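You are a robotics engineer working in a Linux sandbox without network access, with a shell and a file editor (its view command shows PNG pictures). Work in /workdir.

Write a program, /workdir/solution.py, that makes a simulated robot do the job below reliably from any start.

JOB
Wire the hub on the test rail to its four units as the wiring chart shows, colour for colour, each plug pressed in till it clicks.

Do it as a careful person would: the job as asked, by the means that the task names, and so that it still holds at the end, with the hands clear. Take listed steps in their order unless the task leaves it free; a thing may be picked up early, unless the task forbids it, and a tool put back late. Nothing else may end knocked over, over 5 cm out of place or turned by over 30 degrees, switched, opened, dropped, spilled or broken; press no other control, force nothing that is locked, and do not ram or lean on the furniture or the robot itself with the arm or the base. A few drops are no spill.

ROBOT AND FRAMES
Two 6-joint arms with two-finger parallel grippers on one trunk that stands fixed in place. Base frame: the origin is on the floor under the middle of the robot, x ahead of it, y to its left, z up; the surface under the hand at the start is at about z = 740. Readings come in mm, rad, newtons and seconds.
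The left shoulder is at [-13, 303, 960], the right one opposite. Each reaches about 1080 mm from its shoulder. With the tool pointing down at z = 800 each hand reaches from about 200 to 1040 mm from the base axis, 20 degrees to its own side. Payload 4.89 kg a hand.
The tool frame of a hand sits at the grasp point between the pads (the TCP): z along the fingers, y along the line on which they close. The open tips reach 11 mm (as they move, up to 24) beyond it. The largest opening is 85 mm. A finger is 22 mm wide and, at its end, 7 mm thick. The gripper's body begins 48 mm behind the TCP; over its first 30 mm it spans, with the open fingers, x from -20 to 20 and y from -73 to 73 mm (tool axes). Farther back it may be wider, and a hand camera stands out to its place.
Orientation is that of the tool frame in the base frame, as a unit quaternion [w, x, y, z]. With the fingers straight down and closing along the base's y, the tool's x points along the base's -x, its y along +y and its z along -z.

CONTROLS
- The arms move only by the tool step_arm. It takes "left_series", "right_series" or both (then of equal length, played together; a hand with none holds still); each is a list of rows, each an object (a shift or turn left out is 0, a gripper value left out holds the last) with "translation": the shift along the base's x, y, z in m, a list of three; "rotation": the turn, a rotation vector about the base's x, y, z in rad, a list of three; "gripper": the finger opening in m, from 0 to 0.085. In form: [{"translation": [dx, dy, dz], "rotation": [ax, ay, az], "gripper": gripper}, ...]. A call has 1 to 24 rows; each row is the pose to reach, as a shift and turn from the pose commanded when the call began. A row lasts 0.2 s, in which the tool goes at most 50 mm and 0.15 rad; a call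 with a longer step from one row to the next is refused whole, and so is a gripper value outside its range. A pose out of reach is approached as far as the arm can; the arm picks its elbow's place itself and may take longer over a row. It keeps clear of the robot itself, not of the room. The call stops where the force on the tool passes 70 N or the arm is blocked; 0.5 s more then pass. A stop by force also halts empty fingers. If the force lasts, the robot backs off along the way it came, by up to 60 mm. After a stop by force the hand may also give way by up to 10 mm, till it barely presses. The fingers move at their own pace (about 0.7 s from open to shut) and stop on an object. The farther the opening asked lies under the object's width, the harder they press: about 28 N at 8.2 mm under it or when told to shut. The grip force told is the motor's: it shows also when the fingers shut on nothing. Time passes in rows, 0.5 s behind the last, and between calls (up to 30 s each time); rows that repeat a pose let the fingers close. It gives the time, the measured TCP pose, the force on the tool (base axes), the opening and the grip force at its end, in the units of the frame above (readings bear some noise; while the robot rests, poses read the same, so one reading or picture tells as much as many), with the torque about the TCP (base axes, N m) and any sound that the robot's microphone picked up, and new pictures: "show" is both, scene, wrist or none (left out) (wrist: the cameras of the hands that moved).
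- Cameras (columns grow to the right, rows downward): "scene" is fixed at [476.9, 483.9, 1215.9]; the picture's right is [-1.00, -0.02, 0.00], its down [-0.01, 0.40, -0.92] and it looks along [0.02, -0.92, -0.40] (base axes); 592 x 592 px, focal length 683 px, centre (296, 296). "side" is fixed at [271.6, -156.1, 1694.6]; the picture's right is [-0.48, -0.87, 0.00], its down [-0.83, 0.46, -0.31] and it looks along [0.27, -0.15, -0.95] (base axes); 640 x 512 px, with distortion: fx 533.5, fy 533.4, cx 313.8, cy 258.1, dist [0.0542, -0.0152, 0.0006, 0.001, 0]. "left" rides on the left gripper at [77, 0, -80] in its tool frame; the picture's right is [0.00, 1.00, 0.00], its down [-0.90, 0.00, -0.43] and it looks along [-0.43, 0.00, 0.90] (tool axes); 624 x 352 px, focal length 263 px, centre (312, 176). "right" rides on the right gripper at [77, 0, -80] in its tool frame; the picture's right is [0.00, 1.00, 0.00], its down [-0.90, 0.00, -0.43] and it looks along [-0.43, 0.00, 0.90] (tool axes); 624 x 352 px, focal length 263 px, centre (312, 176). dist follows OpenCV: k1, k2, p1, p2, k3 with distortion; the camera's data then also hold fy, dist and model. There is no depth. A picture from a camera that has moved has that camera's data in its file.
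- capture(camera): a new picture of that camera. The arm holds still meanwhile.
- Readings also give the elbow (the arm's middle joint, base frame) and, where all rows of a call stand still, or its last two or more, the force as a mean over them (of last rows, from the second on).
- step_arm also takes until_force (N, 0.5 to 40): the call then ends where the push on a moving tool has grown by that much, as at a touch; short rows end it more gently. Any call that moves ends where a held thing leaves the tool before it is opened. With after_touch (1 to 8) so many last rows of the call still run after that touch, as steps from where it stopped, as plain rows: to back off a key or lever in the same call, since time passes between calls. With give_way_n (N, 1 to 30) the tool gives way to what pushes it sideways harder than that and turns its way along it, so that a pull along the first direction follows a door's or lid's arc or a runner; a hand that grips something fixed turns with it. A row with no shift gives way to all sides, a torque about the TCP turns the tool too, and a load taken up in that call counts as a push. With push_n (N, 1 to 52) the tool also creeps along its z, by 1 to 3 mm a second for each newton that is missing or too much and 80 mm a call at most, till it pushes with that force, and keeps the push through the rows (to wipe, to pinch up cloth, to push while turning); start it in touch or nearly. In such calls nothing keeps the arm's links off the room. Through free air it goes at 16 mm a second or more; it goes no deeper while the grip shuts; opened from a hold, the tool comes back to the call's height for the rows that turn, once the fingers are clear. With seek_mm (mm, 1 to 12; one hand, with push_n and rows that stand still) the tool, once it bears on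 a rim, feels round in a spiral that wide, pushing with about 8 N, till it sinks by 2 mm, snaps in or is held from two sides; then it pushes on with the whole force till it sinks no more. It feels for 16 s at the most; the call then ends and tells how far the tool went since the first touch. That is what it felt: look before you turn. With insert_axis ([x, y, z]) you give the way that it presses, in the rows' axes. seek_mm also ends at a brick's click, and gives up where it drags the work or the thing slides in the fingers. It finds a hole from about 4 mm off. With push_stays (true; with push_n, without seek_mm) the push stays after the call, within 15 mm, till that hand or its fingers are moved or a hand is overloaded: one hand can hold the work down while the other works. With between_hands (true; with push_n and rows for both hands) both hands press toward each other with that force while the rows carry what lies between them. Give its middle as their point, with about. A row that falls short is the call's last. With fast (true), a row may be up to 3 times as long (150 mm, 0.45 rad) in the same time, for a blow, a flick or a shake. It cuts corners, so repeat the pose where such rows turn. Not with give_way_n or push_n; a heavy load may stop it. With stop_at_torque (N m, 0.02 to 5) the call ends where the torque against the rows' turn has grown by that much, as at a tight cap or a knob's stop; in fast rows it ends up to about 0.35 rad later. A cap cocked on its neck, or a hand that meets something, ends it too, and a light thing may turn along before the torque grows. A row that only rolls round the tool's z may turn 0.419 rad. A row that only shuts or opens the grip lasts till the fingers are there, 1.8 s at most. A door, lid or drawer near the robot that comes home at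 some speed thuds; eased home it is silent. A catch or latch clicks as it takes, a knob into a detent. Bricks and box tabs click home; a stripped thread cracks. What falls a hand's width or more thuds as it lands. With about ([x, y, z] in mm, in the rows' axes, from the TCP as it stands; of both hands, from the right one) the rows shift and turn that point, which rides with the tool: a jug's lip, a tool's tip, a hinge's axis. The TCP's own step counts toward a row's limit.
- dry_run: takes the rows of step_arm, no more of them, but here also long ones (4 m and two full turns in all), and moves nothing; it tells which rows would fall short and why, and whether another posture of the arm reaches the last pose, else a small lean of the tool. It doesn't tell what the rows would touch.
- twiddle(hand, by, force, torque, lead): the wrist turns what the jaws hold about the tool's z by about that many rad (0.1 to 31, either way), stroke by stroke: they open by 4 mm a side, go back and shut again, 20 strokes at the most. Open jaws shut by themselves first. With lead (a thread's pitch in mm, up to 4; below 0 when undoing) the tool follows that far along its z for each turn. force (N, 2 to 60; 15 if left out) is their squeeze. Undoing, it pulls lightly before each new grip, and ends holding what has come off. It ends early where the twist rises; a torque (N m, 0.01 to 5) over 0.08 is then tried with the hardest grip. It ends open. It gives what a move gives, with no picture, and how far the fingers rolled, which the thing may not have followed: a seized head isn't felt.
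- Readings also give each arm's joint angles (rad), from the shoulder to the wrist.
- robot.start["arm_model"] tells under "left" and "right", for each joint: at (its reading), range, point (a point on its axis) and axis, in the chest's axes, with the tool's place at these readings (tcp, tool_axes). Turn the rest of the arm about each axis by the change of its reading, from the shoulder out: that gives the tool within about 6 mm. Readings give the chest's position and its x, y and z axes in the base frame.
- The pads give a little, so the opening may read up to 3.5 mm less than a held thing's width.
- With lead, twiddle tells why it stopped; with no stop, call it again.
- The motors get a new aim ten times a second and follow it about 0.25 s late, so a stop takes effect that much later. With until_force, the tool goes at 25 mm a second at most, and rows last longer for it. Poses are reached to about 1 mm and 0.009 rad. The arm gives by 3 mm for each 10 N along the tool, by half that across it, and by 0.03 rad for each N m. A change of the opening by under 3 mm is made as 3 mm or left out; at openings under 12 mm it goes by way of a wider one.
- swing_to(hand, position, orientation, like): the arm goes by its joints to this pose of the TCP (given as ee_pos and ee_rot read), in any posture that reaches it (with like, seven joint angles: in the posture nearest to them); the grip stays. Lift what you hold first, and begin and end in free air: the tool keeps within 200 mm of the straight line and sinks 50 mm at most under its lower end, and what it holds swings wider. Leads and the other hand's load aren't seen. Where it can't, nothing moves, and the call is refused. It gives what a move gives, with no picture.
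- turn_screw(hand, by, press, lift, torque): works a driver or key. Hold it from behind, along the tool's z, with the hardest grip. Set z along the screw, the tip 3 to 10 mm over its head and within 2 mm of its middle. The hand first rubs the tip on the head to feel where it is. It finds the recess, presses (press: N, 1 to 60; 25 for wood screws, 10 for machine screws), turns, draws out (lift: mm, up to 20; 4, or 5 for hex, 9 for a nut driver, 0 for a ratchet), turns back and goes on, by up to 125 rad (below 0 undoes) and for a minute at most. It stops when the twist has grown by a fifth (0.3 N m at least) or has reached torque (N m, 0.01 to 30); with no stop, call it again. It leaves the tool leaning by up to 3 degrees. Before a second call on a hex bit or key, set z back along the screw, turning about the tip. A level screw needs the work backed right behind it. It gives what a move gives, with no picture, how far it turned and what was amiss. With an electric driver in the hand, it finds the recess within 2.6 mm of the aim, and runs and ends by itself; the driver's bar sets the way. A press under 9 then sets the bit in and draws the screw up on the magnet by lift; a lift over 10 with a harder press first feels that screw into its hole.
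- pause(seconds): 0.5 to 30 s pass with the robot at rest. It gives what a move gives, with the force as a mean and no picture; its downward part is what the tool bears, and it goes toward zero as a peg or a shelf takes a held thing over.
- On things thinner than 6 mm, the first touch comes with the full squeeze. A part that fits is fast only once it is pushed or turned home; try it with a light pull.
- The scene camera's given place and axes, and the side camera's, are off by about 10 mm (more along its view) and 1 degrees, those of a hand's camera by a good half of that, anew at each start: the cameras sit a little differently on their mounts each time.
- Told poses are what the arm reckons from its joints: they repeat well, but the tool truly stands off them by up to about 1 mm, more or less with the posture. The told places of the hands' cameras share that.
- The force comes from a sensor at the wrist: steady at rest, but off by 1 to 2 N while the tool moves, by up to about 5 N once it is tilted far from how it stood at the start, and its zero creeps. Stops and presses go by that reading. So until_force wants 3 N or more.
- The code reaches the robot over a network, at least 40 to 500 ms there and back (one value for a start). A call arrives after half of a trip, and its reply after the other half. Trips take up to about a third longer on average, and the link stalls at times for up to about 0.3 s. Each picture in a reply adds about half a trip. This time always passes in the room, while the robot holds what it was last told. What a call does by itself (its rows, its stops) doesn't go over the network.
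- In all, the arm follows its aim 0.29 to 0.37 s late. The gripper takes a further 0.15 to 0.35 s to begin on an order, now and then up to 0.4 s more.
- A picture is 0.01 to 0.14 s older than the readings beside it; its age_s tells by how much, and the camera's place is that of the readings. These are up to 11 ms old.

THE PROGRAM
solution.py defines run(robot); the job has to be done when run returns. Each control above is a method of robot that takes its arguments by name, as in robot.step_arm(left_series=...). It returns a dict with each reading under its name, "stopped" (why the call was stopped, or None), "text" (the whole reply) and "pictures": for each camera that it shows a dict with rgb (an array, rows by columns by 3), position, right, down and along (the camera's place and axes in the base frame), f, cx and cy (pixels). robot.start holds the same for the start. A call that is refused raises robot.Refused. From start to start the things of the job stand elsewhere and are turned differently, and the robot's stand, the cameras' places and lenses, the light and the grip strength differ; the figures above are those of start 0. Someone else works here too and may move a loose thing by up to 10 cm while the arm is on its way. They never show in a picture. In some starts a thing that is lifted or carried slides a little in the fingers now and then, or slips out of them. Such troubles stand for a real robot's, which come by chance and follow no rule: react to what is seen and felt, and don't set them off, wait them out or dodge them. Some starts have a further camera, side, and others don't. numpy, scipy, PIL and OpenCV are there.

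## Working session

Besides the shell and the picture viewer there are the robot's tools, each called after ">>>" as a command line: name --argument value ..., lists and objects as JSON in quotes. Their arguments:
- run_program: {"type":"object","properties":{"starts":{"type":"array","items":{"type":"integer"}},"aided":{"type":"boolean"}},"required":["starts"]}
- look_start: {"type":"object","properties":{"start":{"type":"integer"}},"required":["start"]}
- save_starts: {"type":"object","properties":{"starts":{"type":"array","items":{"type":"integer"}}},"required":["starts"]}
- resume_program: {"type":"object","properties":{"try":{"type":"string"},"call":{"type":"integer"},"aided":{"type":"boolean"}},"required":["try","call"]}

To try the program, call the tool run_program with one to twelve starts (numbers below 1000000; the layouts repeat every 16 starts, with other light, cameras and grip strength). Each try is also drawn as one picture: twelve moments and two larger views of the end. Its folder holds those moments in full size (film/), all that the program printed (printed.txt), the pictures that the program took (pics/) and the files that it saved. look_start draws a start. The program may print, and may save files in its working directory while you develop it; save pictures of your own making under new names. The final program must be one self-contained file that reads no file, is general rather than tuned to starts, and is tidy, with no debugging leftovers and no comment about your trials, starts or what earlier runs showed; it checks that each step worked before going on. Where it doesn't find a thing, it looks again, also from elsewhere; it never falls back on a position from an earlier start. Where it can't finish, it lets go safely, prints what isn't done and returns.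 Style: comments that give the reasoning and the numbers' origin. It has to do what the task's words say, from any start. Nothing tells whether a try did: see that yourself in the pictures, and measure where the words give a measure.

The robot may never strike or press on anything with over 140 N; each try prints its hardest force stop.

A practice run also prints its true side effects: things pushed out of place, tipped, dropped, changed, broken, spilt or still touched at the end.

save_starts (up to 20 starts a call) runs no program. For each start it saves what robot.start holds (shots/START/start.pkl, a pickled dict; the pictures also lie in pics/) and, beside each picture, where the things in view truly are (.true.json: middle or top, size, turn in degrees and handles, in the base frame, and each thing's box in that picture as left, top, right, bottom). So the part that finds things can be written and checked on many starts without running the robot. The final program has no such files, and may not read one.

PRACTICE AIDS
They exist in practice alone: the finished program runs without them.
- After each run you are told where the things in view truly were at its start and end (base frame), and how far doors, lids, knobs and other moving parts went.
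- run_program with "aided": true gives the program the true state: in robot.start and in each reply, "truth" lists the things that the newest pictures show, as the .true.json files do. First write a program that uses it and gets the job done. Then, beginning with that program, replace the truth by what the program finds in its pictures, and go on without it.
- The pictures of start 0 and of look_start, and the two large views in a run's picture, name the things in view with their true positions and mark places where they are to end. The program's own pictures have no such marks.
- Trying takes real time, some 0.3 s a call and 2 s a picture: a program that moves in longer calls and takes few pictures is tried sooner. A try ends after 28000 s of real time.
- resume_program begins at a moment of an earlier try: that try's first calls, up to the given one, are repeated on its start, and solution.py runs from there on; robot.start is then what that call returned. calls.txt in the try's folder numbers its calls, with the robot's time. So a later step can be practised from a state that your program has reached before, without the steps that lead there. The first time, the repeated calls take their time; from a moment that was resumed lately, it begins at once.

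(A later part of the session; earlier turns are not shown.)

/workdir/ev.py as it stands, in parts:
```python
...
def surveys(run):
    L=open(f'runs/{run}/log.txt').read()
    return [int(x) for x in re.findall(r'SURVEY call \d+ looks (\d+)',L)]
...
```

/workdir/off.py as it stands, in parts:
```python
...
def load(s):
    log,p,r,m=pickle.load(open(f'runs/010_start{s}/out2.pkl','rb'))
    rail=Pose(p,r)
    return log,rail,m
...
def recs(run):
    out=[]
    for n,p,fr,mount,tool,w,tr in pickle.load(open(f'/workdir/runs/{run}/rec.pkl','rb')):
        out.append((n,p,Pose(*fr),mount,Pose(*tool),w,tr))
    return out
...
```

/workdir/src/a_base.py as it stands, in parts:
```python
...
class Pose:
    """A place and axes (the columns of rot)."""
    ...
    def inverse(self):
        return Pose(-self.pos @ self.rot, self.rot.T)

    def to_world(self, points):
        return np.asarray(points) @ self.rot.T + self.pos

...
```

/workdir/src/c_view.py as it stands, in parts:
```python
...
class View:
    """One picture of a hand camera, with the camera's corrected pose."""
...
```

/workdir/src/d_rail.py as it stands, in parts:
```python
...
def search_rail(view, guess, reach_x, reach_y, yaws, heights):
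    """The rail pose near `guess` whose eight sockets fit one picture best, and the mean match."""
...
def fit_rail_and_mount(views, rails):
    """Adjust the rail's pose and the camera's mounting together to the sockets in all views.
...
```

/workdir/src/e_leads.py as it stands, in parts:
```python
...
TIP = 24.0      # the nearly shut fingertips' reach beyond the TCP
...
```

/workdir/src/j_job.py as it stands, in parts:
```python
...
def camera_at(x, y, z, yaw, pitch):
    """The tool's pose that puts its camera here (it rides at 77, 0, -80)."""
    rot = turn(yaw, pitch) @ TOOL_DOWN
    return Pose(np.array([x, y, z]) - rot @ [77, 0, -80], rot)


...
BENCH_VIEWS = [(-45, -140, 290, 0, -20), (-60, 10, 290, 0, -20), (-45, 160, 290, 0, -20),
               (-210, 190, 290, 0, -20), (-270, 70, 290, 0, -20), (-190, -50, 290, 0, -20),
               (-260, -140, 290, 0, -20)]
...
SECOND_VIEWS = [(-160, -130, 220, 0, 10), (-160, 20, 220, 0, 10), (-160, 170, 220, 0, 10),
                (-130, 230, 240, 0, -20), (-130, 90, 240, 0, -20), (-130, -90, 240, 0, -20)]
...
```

>>> run_program --starts '[100,101,102,103,104,105,106,107]' --aided false

```text
start 100: the program ran to its end; ended at 942 s after 385 calls; force stops 0; side effects: none; picture: runs/029_start100/film.png
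truly, at the start (base frame, mm): red signal lead middle [541.0, -344.0, 744.0]; red lead plug middle [607.0, -273.0, 745.0], turned -57.0 degrees; red lead plug middle [633.0, -314.0, 745.0], turned -57.0 degrees; yellow signal lead middle [525.0, -117.0, 743.0]; yellow lead plug middle [620.0, -99.0, 745.0], turned -94.0 degrees; yellow lead plug middle [617.0, -147.0, 745.0], turned -94.0 degrees; green signal lead middle [477.0, -363.0, 743.0]; green lead plug middle [567.0, -396.0, 745.0], turned -124.0 degrees; green lead plug middle [539.0, -437.0, 745.0], turned -126.0 degrees; blue signal lead middle [578.0, -215.0, 743.0]; blue lead plug middle [668.0, -179.0, 745.0], turned -83.0 degrees; blue lead plug middle [674.0, -227.0, 745.0], turned -83.0 degrees; tail servo middle [587.0, 78.0, 762.0], turned 0.0 degrees; tail servo middle [587.0, 130.0, 762.0], turned 0.0 degrees; servo arm middle [487.0, 181.0, 759.0], turned -90.0 degrees; wiring chart middle [834.0, -210.0, 873.0], turned -89.0 degrees
truly, at the end (base frame, mm): red signal lead middle [610.0, -157.0, 784.0]; red lead plug middle [679.0, -252.0, 794.0], turned -93.0 degrees; red lead plug middle [679.0, -65.0, 794.0], turned -89.0 degrees; yellow signal lead middle [606.0, -217.0, 782.0]; yellow lead plug middle [679.0, -287.0, 794.0], turned -91.0 degrees; yellow lead plug middle [679.0, -145.0, 794.0], turned -90.0 degrees; green signal lead middle [597.0, -308.0, 773.0]; green lead plug middle [678.0, -220.0, 794.0], turned -84.0 degrees; green lead plug middle [679.0, -394.0, 794.0], turned -94.0 degrees; blue signal lead middle [592.0, -397.0, 777.0]; blue lead plug middle [679.0, -321.0, 794.0], turned -88.0 degrees; blue lead plug middle [679.0, -474.0, 794.0], turned -94.0 degrees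; wiring chart middle [834.0, -210.0, 873.0], turned -89.0 degrees; servo arm middle [487.0, 289.0, 759.0], turned -90.0 degrees; thumb nut middle [487.0, 235.0, 764.0], turned -90.0 degrees; clamp bar middle [487.0, 385.0, 746.0], turned -90.0 degrees

start 101: the program ran to its end; ended at 1091 s after 430 calls; force stops 0; side effects: none; picture: runs/029_start101/film.png
truly, at the start (base frame, mm): red signal lead middle [554.0, -285.0, 743.0]; red lead plug middle [649.0, -272.0, 745.0], turned -99.0 degrees; red lead plug middle [645.0, -320.0, 745.0], turned -97.0 degrees; yellow signal lead middle [462.0, -86.0, 743.0]; yellow lead plug middle [557.0, -97.0, 745.0], turned -111.0 degrees; yellow lead plug middle [540.0, -142.0, 745.0], turned -111.0 degrees; green signal lead middle [485.0, -421.0, 743.0]; green lead plug middle [580.0, -408.0, 745.0], turned -96.0 degrees; green lead plug middle [575.0, -456.0, 745.0], turned -96.0 degrees; blue signal lead middle [498.0, -233.0, 744.0]; blue lead plug middle [586.0, -189.0, 745.0], turned -77.0 degrees; blue lead plug middle [593.0, -237.0, 745.0], turned -77.0 degrees; tail servo middle [587.0, 78.0, 762.0], turned 0.0 degrees; tail servo middle [587.0, 130.0, 762.0], turned 0.0 degrees; servo arm middle [487.0, 181.0, 759.0], turned -90.0 degrees; thumb nut middle [487.0, 235.0, 764.0], turned -90.0 degrees
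truly, at the end (base frame, mm): red signal lead middle [608.0, -159.0, 788.0]; red lead plug middle [679.0, -253.0, 794.0], turned -91.0 degrees; red lead plug middle [679.0, -65.0, 794.0], turned -90.0 degrees; yellow signal lead middle [607.0, -219.0, 777.0]; yellow lead plug middle [679.0, -287.0, 794.0], turned -91.0 degrees; yellow lead plug middle [678.0, -146.0, 794.0], turned -85.0 degrees; green signal lead middle [597.0, -306.0, 777.0]; green lead plug middle [679.0, -219.0, 794.0], turned -89.0 degrees; green lead plug middle [679.0, -395.0, 794.0], turned -91.0 degrees; blue signal lead middle [593.0, -397.0, 779.0]; blue lead plug middle [679.0, -321.0, 794.0], turned -90.0 degrees; blue lead plug middle [679.0, -475.0, 794.0], turned -91.0 degrees; wiring chart middle [857.0, -241.0, 873.0], turned -88.0 degrees; servo arm middle [487.0, 289.0, 759.0], turned -90.0 degrees; thumb nut middle [487.0, 235.0, 764.0], turned -90.0 degrees; clamp bar middle [487.0, 385.0, 746.0], turned -90.0 degrees

start 102: the program ran to its end; ended at 4203 s after 1628 calls; force stops 0; side effects: none; picture: runs/029_start102/film.png
truly, at the start (base frame, mm): red signal lead middle [549.0, -304.0, 744.0]; red lead plug middle [640.0, -308.0, 745.0], turned -110.0 degrees; red lead plug middle [636.0, -357.0, 745.0], turned -111.0 degrees; yellow signal lead middle [497.0, -68.0, 743.0]; yellow lead plug middle [594.0, -61.0, 745.0], turned -100.0 degrees; yellow lead plug middle [585.0, -108.0, 745.0], turned -100.0 degrees; green signal lead middle [455.0, -440.0, 743.0]; green lead plug middle [535.0, -387.0, 745.0], turned -71.0 degrees; green lead plug middle [551.0, -432.0, 745.0], turned -71.0 degrees; blue signal lead middle [532.0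, -246.0, 746.0]; blue lead plug middle [623.0, -235.0, 746.0], turned -93.0 degrees; blue lead plug middle [595.0, -187.0, 749.0], turned 172.0 degrees; tail servo middle [587.0, 78.0, 762.0], turned 0.0 degrees; tail servo middle [587.0, 130.0, 762.0], turned 0.0 degrees; servo arm middle [487.0, 181.0, 759.0], turned -90.0 degrees; thumb nut middle [487.0, 235.0, 764.0], turned -90.0 degrees
truly, at the end (base frame, mm): red signal lead middle [370.0, -126.0, 750.0]; red lead plug middle [296.0, -208.0, 749.0], turned 39.0 degrees; red lead plug middle [476.0, -134.0, 749.0], turned 49.0 degrees; yellow signal lead middle [607.0, -220.0, 781.0]; yellow lead plug middle [679.0, -287.0, 794.0], turned -92.0 degrees; yellow lead plug middle [679.0, -145.0, 794.0], turned -88.0 degrees; green signal lead middle [599.0, -288.0, 783.0]; green lead plug middle [677.0, -218.0, 794.0], turned -93.0 degrees; green lead plug middle [678.0, -394.0, 794.0], turned -94.0 degrees; blue signal lead middle [382.0, -349.0, 744.0]; blue lead plug middle [474.0, -327.0, 745.0], turned -90.0 degrees; blue lead plug middle [472.0, -345.0, 749.0], turned 115.0 degrees; wiring chart middle [852.0, -311.0, 873.0], turned -93.0 degrees; servo arm middle [487.0, 289.0, 759.0], turned -90.0 degrees; thumb nut middle [487.0, 235.0, 764.0], turned -90.0 degrees; clamp bar middle [487.0, 385.0, 746.0], turned -90.0 degrees
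Not done: no way was found to go on - still empty: RECEIVER, HUB 2, HUB 4, TELEMETRY

start 103: the program ran to its end; ended at 872 s after 355 calls; force stops 0; side effects: none; picture: runs/029_start103/film.png
truly, at the start (base frame, mm): red signal lead middle [603.0, -312.0, 743.0]; red lead plug middle [699.0, -308.0, 745.0], turned -102.0 degrees; red lead plug middle [689.0, -355.0, 745.0], turned -102.0 degrees; yellow signal lead middle [618.0, -115.0, 743.0]; yellow lead plug middle [697.0, -59.0, 745.0], turned -69.0 degrees; yellow lead plug middle [714.0, -104.0, 745.0], turned -69.0 degrees; green signal lead middle [466.0, -394.0, 743.0]; green lead plug middle [561.0, -380.0, 745.0], turned -96.0 degrees; green lead plug middle [556.0, -428.0, 745.0], turned -96.0 degrees; blue signal lead middle [563.0, -208.0, 743.0]; blue lead plug middle [659.0, -190.0, 745.0], turned -94.0 degrees; blue lead plug middle [655.0, -238.0, 745.0], turned -94.0 degrees; tail servo middle [637.0, 78.0, 762.0], turned 0.0 degrees; tail servo middle [637.0, 130.0, 762.0], turned 0.0 degrees; servo arm middle [537.0, 181.0, 759.0], turned -90.0 degrees; thumb nut middle [537.0, 235.0, 764.0], turned -90.0 degrees
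truly, at the end (base frame, mm): red signal lead middle [662.0, -157.0, 780.0]; red lead plug middle [729.0, -253.0, 794.0], turned -91.0 degrees; red lead plug middle [729.0, -65.0, 794.0], turned -90.0 degrees; yellow signal lead middle [655.0, -217.0, 782.0]; yellow lead plug middle [729.0, -286.0, 794.0], turned -93.0 degrees; yellow lead plug middle [729.0, -145.0, 794.0], turned -89.0 degrees; green signal lead middle [646.0, -306.0, 779.0]; green lead plug middle [729.0, -219.0, 794.0], turned -89.0 degrees; green lead plug middle [729.0, -395.0, 794.0], turned -91.0 degrees; blue signal lead middle [642.0, -397.0, 780.0]; blue lead plug middle [729.0, -321.0, 794.0], turned -87.0 degrees; blue lead plug middle [729.0, -474.0, 794.0], turned -93.0 degrees; wiring chart middle [910.0, -215.0, 873.0], turned -88.0 degrees; servo arm middle [537.0, 289.0, 759.0], turned -90.0 degrees; thumb nut middle [537.0, 235.0, 764.0], turned -90.0 degrees; clamp bar middle [537.0, 385.0, 746.0], turned -90.0 degrees

start 104: the program ran to its end; ended at 782 s after 346 calls; force stops 0; side effects: none; picture: runs/029_start104/film.png
truly, at the start (base frame, mm): red signal lead middle [494.0, -357.0, 743.0]; red lead plug middle [569.0, -295.0, 745.0], turned -65.0 degrees; red lead plug middle [590.0, -338.0, 745.0], turned -64.0 degrees; yellow signal lead middle [525.0, -40.0, 743.0]; yellow lead plug middle [622.0, -45.0, 745.0], turned -107.0 degrees; yellow lead plug middle [608.0, -91.0, 745.0], turned -107.0 degrees; green signal lead middle [442.0, -388.0, 744.0]; green lead plug middle [535.0, -407.0, 745.0], turned -117.0 degrees; green lead plug middle [517.0, -452.0, 745.0], turned -117.0 degrees; blue signal lead middle [490.0, -244.0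, 743.0]; blue lead plug middle [573.0, -194.0, 745.0], turned -74.0 degrees; blue lead plug middle [587.0, -240.0, 745.0], turned -74.0 degrees; tail servo middle [587.0, 78.0, 762.0], turned 0.0 degrees; tail servo middle [587.0, 130.0, 762.0], turned 0.0 degrees; servo arm middle [487.0, 181.0, 759.0], turned -90.0 degrees; thumb nut middle [487.0, 235.0, 764.0], turned -90.0 degrees
truly, at the end (base frame, mm): red signal lead middle [612.0, -155.0, 781.0]; red lead plug middle [679.0, -252.0, 794.0], turned -95.0 degrees; red lead plug middle [679.0, -65.0, 794.0], turned -90.0 degrees; yellow signal lead middle [606.0, -219.0, 783.0]; yellow lead plug middle [679.0, -287.0, 795.0], turned -91.0 degrees; yellow lead plug middle [679.0, -145.0, 794.0], turned -87.0 degrees; green signal lead middle [596.0, -306.0, 779.0]; green lead plug middle [679.0, -219.0, 794.0], turned -88.0 degrees; green lead plug middle [679.0, -394.0, 794.0], turned -93.0 degrees; blue signal lead middle [592.0, -396.0, 780.0]; blue lead plug middle [679.0, -321.0, 795.0], turned -90.0 degrees; blue lead plug middle [678.0, -474.0, 794.0], turned -93.0 degrees; wiring chart middle [878.0, -139.0, 873.0], turned -88.0 degrees; servo arm middle [487.0, 289.0, 759.0], turned -90.0 degrees; thumb nut middle [487.0, 235.0, 764.0], turned -90.0 degrees; clamp bar middle [487.0, 385.0, 746.0], turned -90.0 degrees

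start 105: the program ran to its end; ended at 846 s after 366 calls; force stops 0; side effects: none; picture: runs/029_start105/film.png
truly, at the start (base frame, mm): red signal lead middle [653.0, -292.0, 744.0]; red lead plug middle [749.0, -315.0, 745.0], turned -117.0 degrees; red lead plug middle [723.0, -356.0, 745.0], turned -115.0 degrees; yellow signal lead middle [532.0, -157.0, 743.0]; yellow lead plug middle [616.0, -109.0, 745.0], turned -74.0 degrees; yellow lead plug middle [629.0, -155.0, 745.0], turned -74.0 degrees; green signal lead middle [657.0, -547.0, 743.0]; green lead plug middle [724.0, -479.0, 745.0], turned -59.0 degrees; green lead plug middle [749.0, -520.0, 745.0], turned -59.0 degrees; blue signal lead middle [683.0, -264.0, 743.0]; blue lead plug middle [743.0, -188.0, 745.0], turned -53.0 degrees; blue lead plug middle [771.0, -227.0, 745.0], turned -52.0 degrees; tail servo middle [687.0, 78.0, 762.0], turned 0.0 degrees; servo arm middle [587.0, 181.0, 759.0], turned -90.0 degrees; tail servo middle [687.0, 130.0, 762.0], turned 0.0 degrees; thumb nut middle [587.0, 235.0, 764.0], turned -90.0 degrees
truly, at the end (base frame, mm): red signal lead middle [711.0, -158.0, 782.0]; red lead plug middle [779.0, -253.0, 794.0], turned -92.0 degrees; red lead plug middle [779.0, -65.0, 794.0], turned -87.0 degrees; yellow signal lead middle [691.0, -216.0, 782.0]; yellow lead plug middle [779.0, -145.0, 794.0], turned -90.0 degrees; yellow lead plug middle [779.0, -287.0, 794.0], turned -91.0 degrees; green signal lead middle [696.0, -306.0, 781.0]; green lead plug middle [779.0, -219.0, 794.0], turned -89.0 degrees; green lead plug middle [779.0, -395.0, 794.0], turned -91.0 degrees; blue signal lead middle [692.0, -397.0,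 781.0]; blue lead plug middle [779.0, -321.0, 794.0], turned -90.0 degrees; blue lead plug middle [779.0, -474.0, 794.0], turned -91.0 degrees; wiring chart middle [968.0, -169.0, 873.0], turned -92.0 degrees; tail servo middle [687.0, 78.0, 762.0], turned 0.0 degrees; servo arm middle [587.0, 289.0, 759.0], turned -90.0 degrees; thumb nut middle [587.0, 235.0, 764.0], turned -90.0 degrees

start 106: the program ran to its end; ended at 961 s after 368 calls; force stops 0; side effects: none; picture: runs/029_start106/film.png
truly, at the start (base frame, mm): red signal lead middle [574.0, -414.0, 743.0]; red lead plug middle [666.0, -384.0, 745.0], turned -87.0 degrees; red lead plug middle [669.0, -432.0, 745.0], turned -87.0 degrees; yellow signal lead middle [544.0, -142.0, 743.0]; yellow lead plug middle [626.0, -91.0, 745.0], turned -72.0 degrees; yellow lead plug middle [640.0, -137.0, 745.0], turned -72.0 degrees; green signal lead middle [557.0, -330.0, 743.0]; green lead plug middle [644.0, -289.0, 745.0], turned -79.0 degrees; green lead plug middle [653.0, -336.0, 745.0], turned -79.0 degrees; blue signal lead middle [491.0, -272.0, 743.0]; blue lead plug middle [577.0, -226.0, 745.0], turned -76.0 degrees; blue lead plug middle [588.0, -273.0, 745.0], turned -76.0 degrees; tail servo middle [587.0, 78.0, 762.0], turned 0.0 degrees; tail servo middle [587.0, 130.0, 762.0], turned 0.0 degrees; servo arm middle [487.0, 181.0, 759.0], turned -90.0 degrees; thumb nut middle [487.0, 235.0, 764.0], turned -90.0 degrees
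truly, at the end (base frame, mm): red signal lead middle [611.0, -157.0, 779.0]; red lead plug middle [679.0, -253.0, 794.0], turned -91.0 degrees; red lead plug middle [679.0, -65.0, 794.0], turned -90.0 degrees; yellow signal lead middle [607.0, -217.0, 779.0]; yellow lead plug middle [679.0, -286.0, 794.0], turned -92.0 degrees; yellow lead plug middle [679.0, -145.0, 794.0], turned -89.0 degrees; green signal lead middle [595.0, -307.0, 780.0]; green lead plug middle [679.0, -219.0, 794.0], turned -86.0 degrees; green lead plug middle [679.0, -394.0, 794.0], turned -92.0 degrees; blue signal lead middle [592.0, -395.0, 781.0]; blue lead plug middle [679.0, -321.0, 794.0], turned -90.0 degrees; blue lead plug middle [678.0, -474.0, 794.0], turned -95.0 degrees; wiring chart middle [866.0, -266.0, 873.0], turned -95.0 degrees; servo arm middle [487.0, 289.0, 759.0], turned -90.0 degrees; thumb nut middle [487.0, 235.0, 764.0], turned -90.0 degrees; clamp bar middle [487.0, 385.0, 746.0], turned -90.0 degrees

start 107: the program ran to its end; ended at 836 s after 364 calls; force stops 0; side effects: none; picture: runs/029_start107/film.png
truly, at the start (base frame, mm): red signal lead middle [579.0, -243.0, 743.0]; red lead plug middle [670.0, -212.0, 745.0], turned -86.0 degrees; red lead plug middle [674.0, -260.0, 745.0], turned -86.0 degrees; yellow signal lead middle [428.0, -187.0, 743.0]; yellow lead plug middle [519.0, -156.0, 745.0], turned -85.0 degrees; yellow lead plug middle [523.0, -204.0, 745.0], turned -85.0 degrees; green signal lead middle [485.0, -426.0, 743.0]; green lead plug middle [579.0, -409.0, 745.0], turned -94.0 degrees; green lead plug middle [576.0, -457.0, 745.0], turned -94.0 degrees; blue signal lead middle [544.0, -326.0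, 743.0]; blue lead plug middle [635.0, -293.0, 745.0], turned -85.0 degrees; blue lead plug middle [640.0, -341.0, 745.0], turned -85.0 degrees; tail servo middle [587.0, 78.0, 762.0], turned 0.0 degrees; tail servo middle [587.0, 130.0, 762.0], turned 0.0 degrees; servo arm middle [487.0, 181.0, 759.0], turned -90.0 degrees; thumb nut middle [487.0, 235.0, 764.0], turned -90.0 degrees
truly, at the end (base frame, mm): red signal lead middle [598.0, -159.0, 779.0]; red lead plug middle [679.0, -65.0, 794.0], turned -90.0 degrees; red lead plug middle [679.0, -253.0, 794.0], turned -91.0 degrees; yellow signal lead middle [592.0, -217.0, 778.0]; yellow lead plug middle [679.0, -145.0, 794.0], turned -89.0 degrees; yellow lead plug middle [679.0, -287.0, 794.0], turned -91.0 degrees; green signal lead middle [595.0, -306.0, 781.0]; green lead plug middle [679.0, -219.0, 794.0], turned -88.0 degrees; green lead plug middle [679.0, -394.0, 794.0], turned -94.0 degrees; blue signal lead middle [592.0, -396.0, 781.0]; blue lead plug middle [679.0, -321.0, 794.0], turned -90.0 degrees; blue lead plug middle [679.0, -474.0, 794.0], turned -94.0 degrees; wiring chart middle [862.0, -242.0, 873.0], turned -95.0 degrees; servo arm middle [487.0, 289.0, 759.0], turned -90.0 degrees; thumb nut middle [487.0, 235.0, 764.0], turned -90.0 degrees; clamp bar middle [487.0, 385.0, 746.0], turned -90.0 degrees
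```

View /workdir/runs/029_start102/film.png

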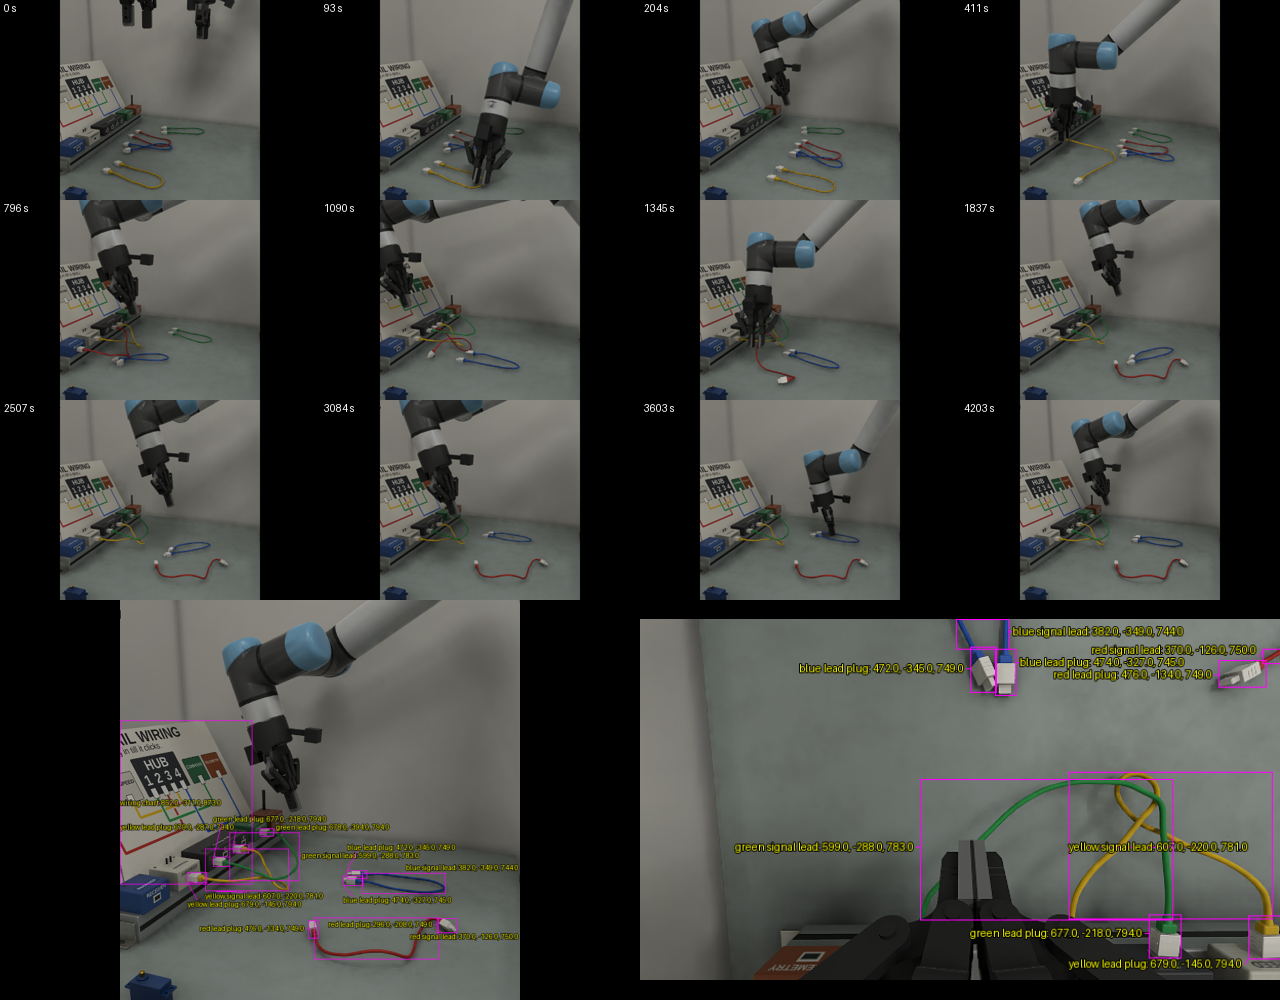

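```bash
cd /workdir; ls runs/029_start102; ls runs/029_start102/pics | wc -l; ls runs/029_start102/pics | head -6; head -c 1500 runs/029_start102/calls.txt; cat runs/029_start102/pics/$(ls runs/029_start102/pics | grep json | head -1)
```

```text
calls.txt
film
film.png
pics
printed.txt
solution.py
1596
000_left.json
000_left.png
000_right.json
000_right.png
000_scene.json
000_scene.png
1 2.8 s step_arm
2 5.8 s step_arm
3 11.2 s step_arm
4 14.9 s step_arm
5 17.7 s step_arm
6 20.5 s step_arm
7 24.1 s step_arm
8 27.3 s step_arm
9 30.9 s step_arm
10 32.2 s step_arm
11 35.8 s step_arm
12 38.1 s step_arm
13 40.6 s step_arm
14 42.9 s step_arm
15 45.2 s step_arm
16 47.4 s step_arm
17 50.1 s step_arm
18 57.7 s step_arm
19 60.1 s step_arm
20 62.4 s step_arm
21 64.9 s step_arm
22 67.2 s step_arm
23 69.8 s step_arm
24 78.6 s dry_run
25 82.1 s step_arm
26 87.1 s step_arm
27 88.6 s step_arm
28 91.7 s step_arm
29 93.0 s step_arm
30 95.7 s step_arm
31 100.3 s step_arm
32 102.1 s step_arm
33 104.4 s step_arm
34 105.9 s step_arm
35 108.2 s step_arm
36 109.4 s step_arm
37 113.5 s step_arm
38 115.8 s step_arm
39 117.9 s step_arm
40 120.6 s step_arm
41 122.9 s step_arm
42 125.2 s step_arm
43 127.7 s step_arm
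44 133.6 s dry_run
45 136.1 s step_arm
46 141.1 s step_arm
47 142.6 s step_arm
48 145.2 s step_arm
49 146.5 s step_arm
50 149.2 s step_arm
51 156.7 s step_arm
52 158.4 s step_arm
53 160.7 s step_arm
54 162.2 s step_arm
55 164.6 s step_arm
56 165.7 s step_arm
57 169.2 s step_arm
58 171.5 s step_arm
59 173.6 s step_arm
60 176.3 s step_arm
61 178.6 s step_arm
62 180.9 s step_arm
63 183.4 s step_arm
64 191.8 s step_arm
65 194.2 s step_arm
66 196.5 s step_arm
67 199.0 s step_arm
68 201.3 s step_arm
69 203.8 s step_arm
70 212.3 s dry_run
71 215.8 s step_arm
72 220.8 s step_arm
73 222.3 s step_arm
74 224.9 s step_arm
75 226.3 s step_arm
76 229.2 s step_arm
77 233.0 s step_arm
78 2{"position": [396.6, -23.8, 1210.4], "right": [-0.0016, 1.0, -0.0013], "down": [0.9024, 0.002, 0.4309], "along": [0.4309, -0.0005, -0.9024], "f": 263.2, "cx": 312.0, "cy": 176.0, "age_s": 0.051}
```

```bash
cd /workdir && cat map.py; ls runs/029_start102/pics | sed -n '7,40p' | tr '\n' ' '; tail -5 runs/029_start102/calls.txt; grep -c dry_run runs/029_start102/calls.txt; cat ev.py | head -50
```

```text
# map.py RUN LOOK... : top-down mosaics of whole surveys (first look number of each)
from off import *
import sys
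R=recs(sys.argv[1]); ims=[]
X,Y=np.meshgrid(np.arange(30,-400,-1.25),np.arange(320,-330,-1.25),indexing='ij')
for a in sys.argv[2:]:
    stack=[];ws=[]
    for r in R[int(a):int(a)+7]:
        v=view_rec(r); L=Look(v); p=v.project(np.stack([X,Y,0*X+4],-1))
        stack.append(sample(L.light,p)); ws.append(sample(L.clear,p)*(sample(L.clear,p)>.99)/(1e3+(X-L.eye[0])**2+(Y-L.eye[1])**2))
    k=np.argmax(ws,0); im=np.take_along_axis(np.array(stack),k[None,...,None],0)[0]
    im=np.ascontiguousarray(np.uint8(np.clip(im[...,::-1]*140,0,255))); cv2.putText(im,a,(5,335),0,.6,(0,0,0),2); ims.append(im)
while len(ims)%3 and len(ims)>2: ims.append(ims[0]*0)
cv2.imwrite('v/a.png',np.vstack([np.hstack(ims[i:i+3]) for i in range(0,len(ims),3)]))
000_side.json 000_side.png 002_right.json 002_right.png 004_right.json 004_right.png 006_right.json 006_right.png 007_right.json 007_right.png 009_right.json 009_right.png 010_right.json 010_right.png 012_right.json 012_right.png 013_right.json 013_right.png 016_right.json 016_right.png 017_right.json 017_right.png 019_right.json 019_right.png 020_right.json 020_right.png 021_right.json 021_right.png 023_right.json 023_right.png 024_right.json 024_right.png 025_right.json 025_right.png 1624 4191.7 s step_arm
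1625 4194.2 s step_arm
1626 4196.5 s step_arm
1627 4199.0 s step_arm
1628 4203.3 s dry_run
66
# ev.py TAG RUN... : perception against truth on all recorded surveys -> /tmp/ev_TAG.pkl
from off import *
import sys,re,os
from multiprocessing import Pool
cv2.setNumThreads(1)
def surveys(run):
    L=open(f'runs/{run}/log.txt').read()
    return [int(x) for x in re.findall(r'SURVEY call \d+ looks (\d+)',L)]
def truths(R):
    T={}
    for r in R:
        for t in r[6] or []:
            if 'lead plug' in t['name']:
                c=t['name'].split()[0]; p=r[2].to_local(t['centre'])
                for k in [k for k in T if k[0]==c and np.linalg.norm(T[k][1]-p)<6]: del T[k]
                T[(c,tuple(t['centre']))]=(c,p,t['yaw']+90,t['foot_top_z'][1]-t['foot_top_z'][0])
    return list(T.values())
def seated_of(T):
    return {s:c for c,p,_,_ in T for s in SOCKETS if np.linalg.norm(p-seated_pose(s).pos)<2.8}
def scene_at(R,n,count=7):
    T=truths(R[n:n+7])
    return Scene([Look(view_rec(r)) for r in R[n:n+count]],seated_of(T)),T
def one(run):
    R=recs(run); out=[]
    for n in surveys(run):
        s,T=scene_at(R,n)
        out.append((run,n,T,seated_of(T),s.seated,{c:[(p.pos,angles(p.rot)) for p in s.loose[c]] for c in COLOURS}))
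    return out
def report(tag,show=True):
    D=pickle.load(open(f'/tmp/ev_{tag}.pkl','rb')); C=Counter(); E=[]
    for run,n,T,st,seen,loose in D:
        if st!=seen: C['seated wrong']+=1; print(run,n,'seated',set(st)^set(seen))
        free=[t for t in T if not any(np.linalg.norm(t[1]-seated_pose(s).pos)<2.8 for s in SOCKETS)]
        for c,p,yaw,tilt in free:
            m=[(np.linalg.norm(q-p),q,a) for q,a in loose[c]]; m=min(m,key=lambda x:x[0]) if m else None
            C['plugs']+=1
            if m is None or m[0]>8:
                C['missed']+=1
                if show: print(run,n,'missed',c,p.round(),round(yaw),round(tilt))
                continue
            t=np.ptp((PLUG_CORNERS[8:]@turn(*m[2]).T)[:,2]); tt=tilt
            E.append([*(m[1]-p),t-tt])
            if abs(t-tt)>3.5 or m[0]>4:
                C['bad']+=1
                if show: print(run,n,'bad',c,p.round(),round(yaw),round(tilt),m[1].round(),m[2].round())
        for c in COLOURS:
            for q,a in loose[c]:
                if not any(t[0]==c and np.linalg.norm(t[1]-q)<8 for t in T):
                    C['false']+=1
                    if show: print(run,n,'false',c,q.round(),a.round())
```

```bash
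cd /workdir && cat > mkrec.py <<'EOF'
# mkrec.py RUN : rec.pkl and surveys.txt from the pictures of a try of the clean program
from off import *
import sys,json,os
from PIL import Image
run=sys.argv[1]; d=f'runs/{run}/pics'
P=[]
for f in sorted(glob.glob(d+'/*_right.json'),key=lambda f:int(os.path.basename(f).split('_')[0]))[1:]:
    p=json.load(open(f)); p['rgb']=np.array(Image.open(f[:-4]+'png').convert('RGB')); P.append((int(os.path.basename(f).split('_')[0]),p))
CAM=Pose([77,0,-80],np.array([[0,1,0],[-0.9024,0,-0.4309],[-0.4309,0,0.9024]]).T)
def tool_of(p):
    u,_,vt=np.linalg.svd(np.array([p['right'],p['down'],p['along']]).T); return Pose(p['position'],u@vt)@CAM.inverse()
I=Pose(np.zeros(3),np.eye(3))
vs=[View(p,I,np.zeros(6),tool_of(p),0) for _,p in P[:7]]
rail,m=search_rail(vs[0],Pose([740,-270,740],np.eye(3)),130,130,np.arange(-12,13,1.),np.arange(-15,16,3.))
rails=[rail]+[search_rail(v,rail,30,30,np.arange(-3,3.1,.5),np.arange(-12,13,2.))[0] for v in vs[1:]]
rail,mount,n,miss=fit_rail_and_mount(vs,rails); print(rail.pos,n,miss)
REC=[];kinds=[]
B=[camera_at(*b).pos for b in BENCH_VIEWS]; S=[camera_at(*b).pos for b in SECOND_VIEWS]
for k,(n,p) in enumerate(P):
    t=rail.inverse()@tool_of(p)
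    kind='B' if min(np.linalg.norm(t.pos-b) for b in B)<8 else 'S' if min(np.linalg.norm(t.pos-b) for b in S)<8 else 'o'
    kinds.append(kind); p=dict(p); p['rgb']=cv2.imencode('.png',p['rgb'])[1]
    REC.append((n,p,(rail.pos,rail.rot),mount,(t.pos,t.rot),0 if kind!='o' else 20,None))
pickle.dump(REC,open(f'runs/{run}/rec.pkl','wb'))
k=8;out=[]
while k<len(REC):
    if ''.join(kinds[k:k+7])=='B'*7:
        two=kinds[k+7:k+8]==['S']; out.append('\n%d%s'%(k,'+' if two else '')); k+=13 if two else 7
    else: out.append(' (%s)'%','.join('%.0f'%v for v in Pose(*REC[k][4]).to_world([0,0,TIP]))); k+=1
open(f'runs/{run}/surveys.txt','w').write(''.join(out)); print(''.join(out).replace('\n',' | '))
EOF
python mkrec.py 029_start102 2>&1 | tail -5
```

```text
[ 687.09991858 -270.07644786  740.40483829] 47 0.07074076178440691
 | 8+ | 21 | 28+ | 41+ | 54 (-182,169,23) (-33,124,50) (-32,123,51) (-33,123,50) | 65 (-147,235,23) (-34,-17,50) | 74 (-188,12,25) (-33,17,51) | 83+ | 96 (-308,-1,27) (-33,204,51) (-33,205,52) | 106+ | 119 (-187,-113,22) (-33,51,50) | 128 (-193,-86,23) (-34,-126,50) (-34,-125,51) | 138 | 145+ | 158+ | 171+ (-19,16,68) | 185+ | 198+ | 211+ | 224+ | 237 | 244+ | 257+ | 270+ | 283+ | 296+ | 309+ | 322+ (-255,100,28) | 336+ (-255,100,27) | 350+ | 363+ (-240,66,27) | 377+ | 390+ | 403+ | 416+ | 429+ | 442+ (-229,57,27) | 456+ (-230,57,27) | 470+ | 483+ (-250,62,27) (-33,-206,54) | 498+ (-18,-200,75) | 512+ | 525+ | 538+ | 551+ | 564+ | 577+ | 590+ | 603+ | 616+ | 629+ (-174,-95,23) (-33,-52,50) | 644+ (-18,-52,68) | 658+ | 671+ | 684+ (-196,-97,28) (-32,-52,54) | 699+ (-18,-51,69) | 713+ | 726+ | 739+ (-220,-51,27) | 753+ (-220,-52,27) | 767+ (-220,-51,28) | 781+
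```

```bash
cd /workdir && python map.py 029_start102 8 21 28 41 54 74 83 96 106 2>&1 | tail -3; cp v/a.png v/a1.png; python map.py 029_start102 138 145 158 171 185 198 211 224 237 2>&1 | tail -3; cp v/a.png v/a2.png;  python map.py 029_start102 244 283 322 350 377 442 483 512 781 2>&1 | tail -3; cp v/a.png v/a3.png
```

```text
(no output)
```

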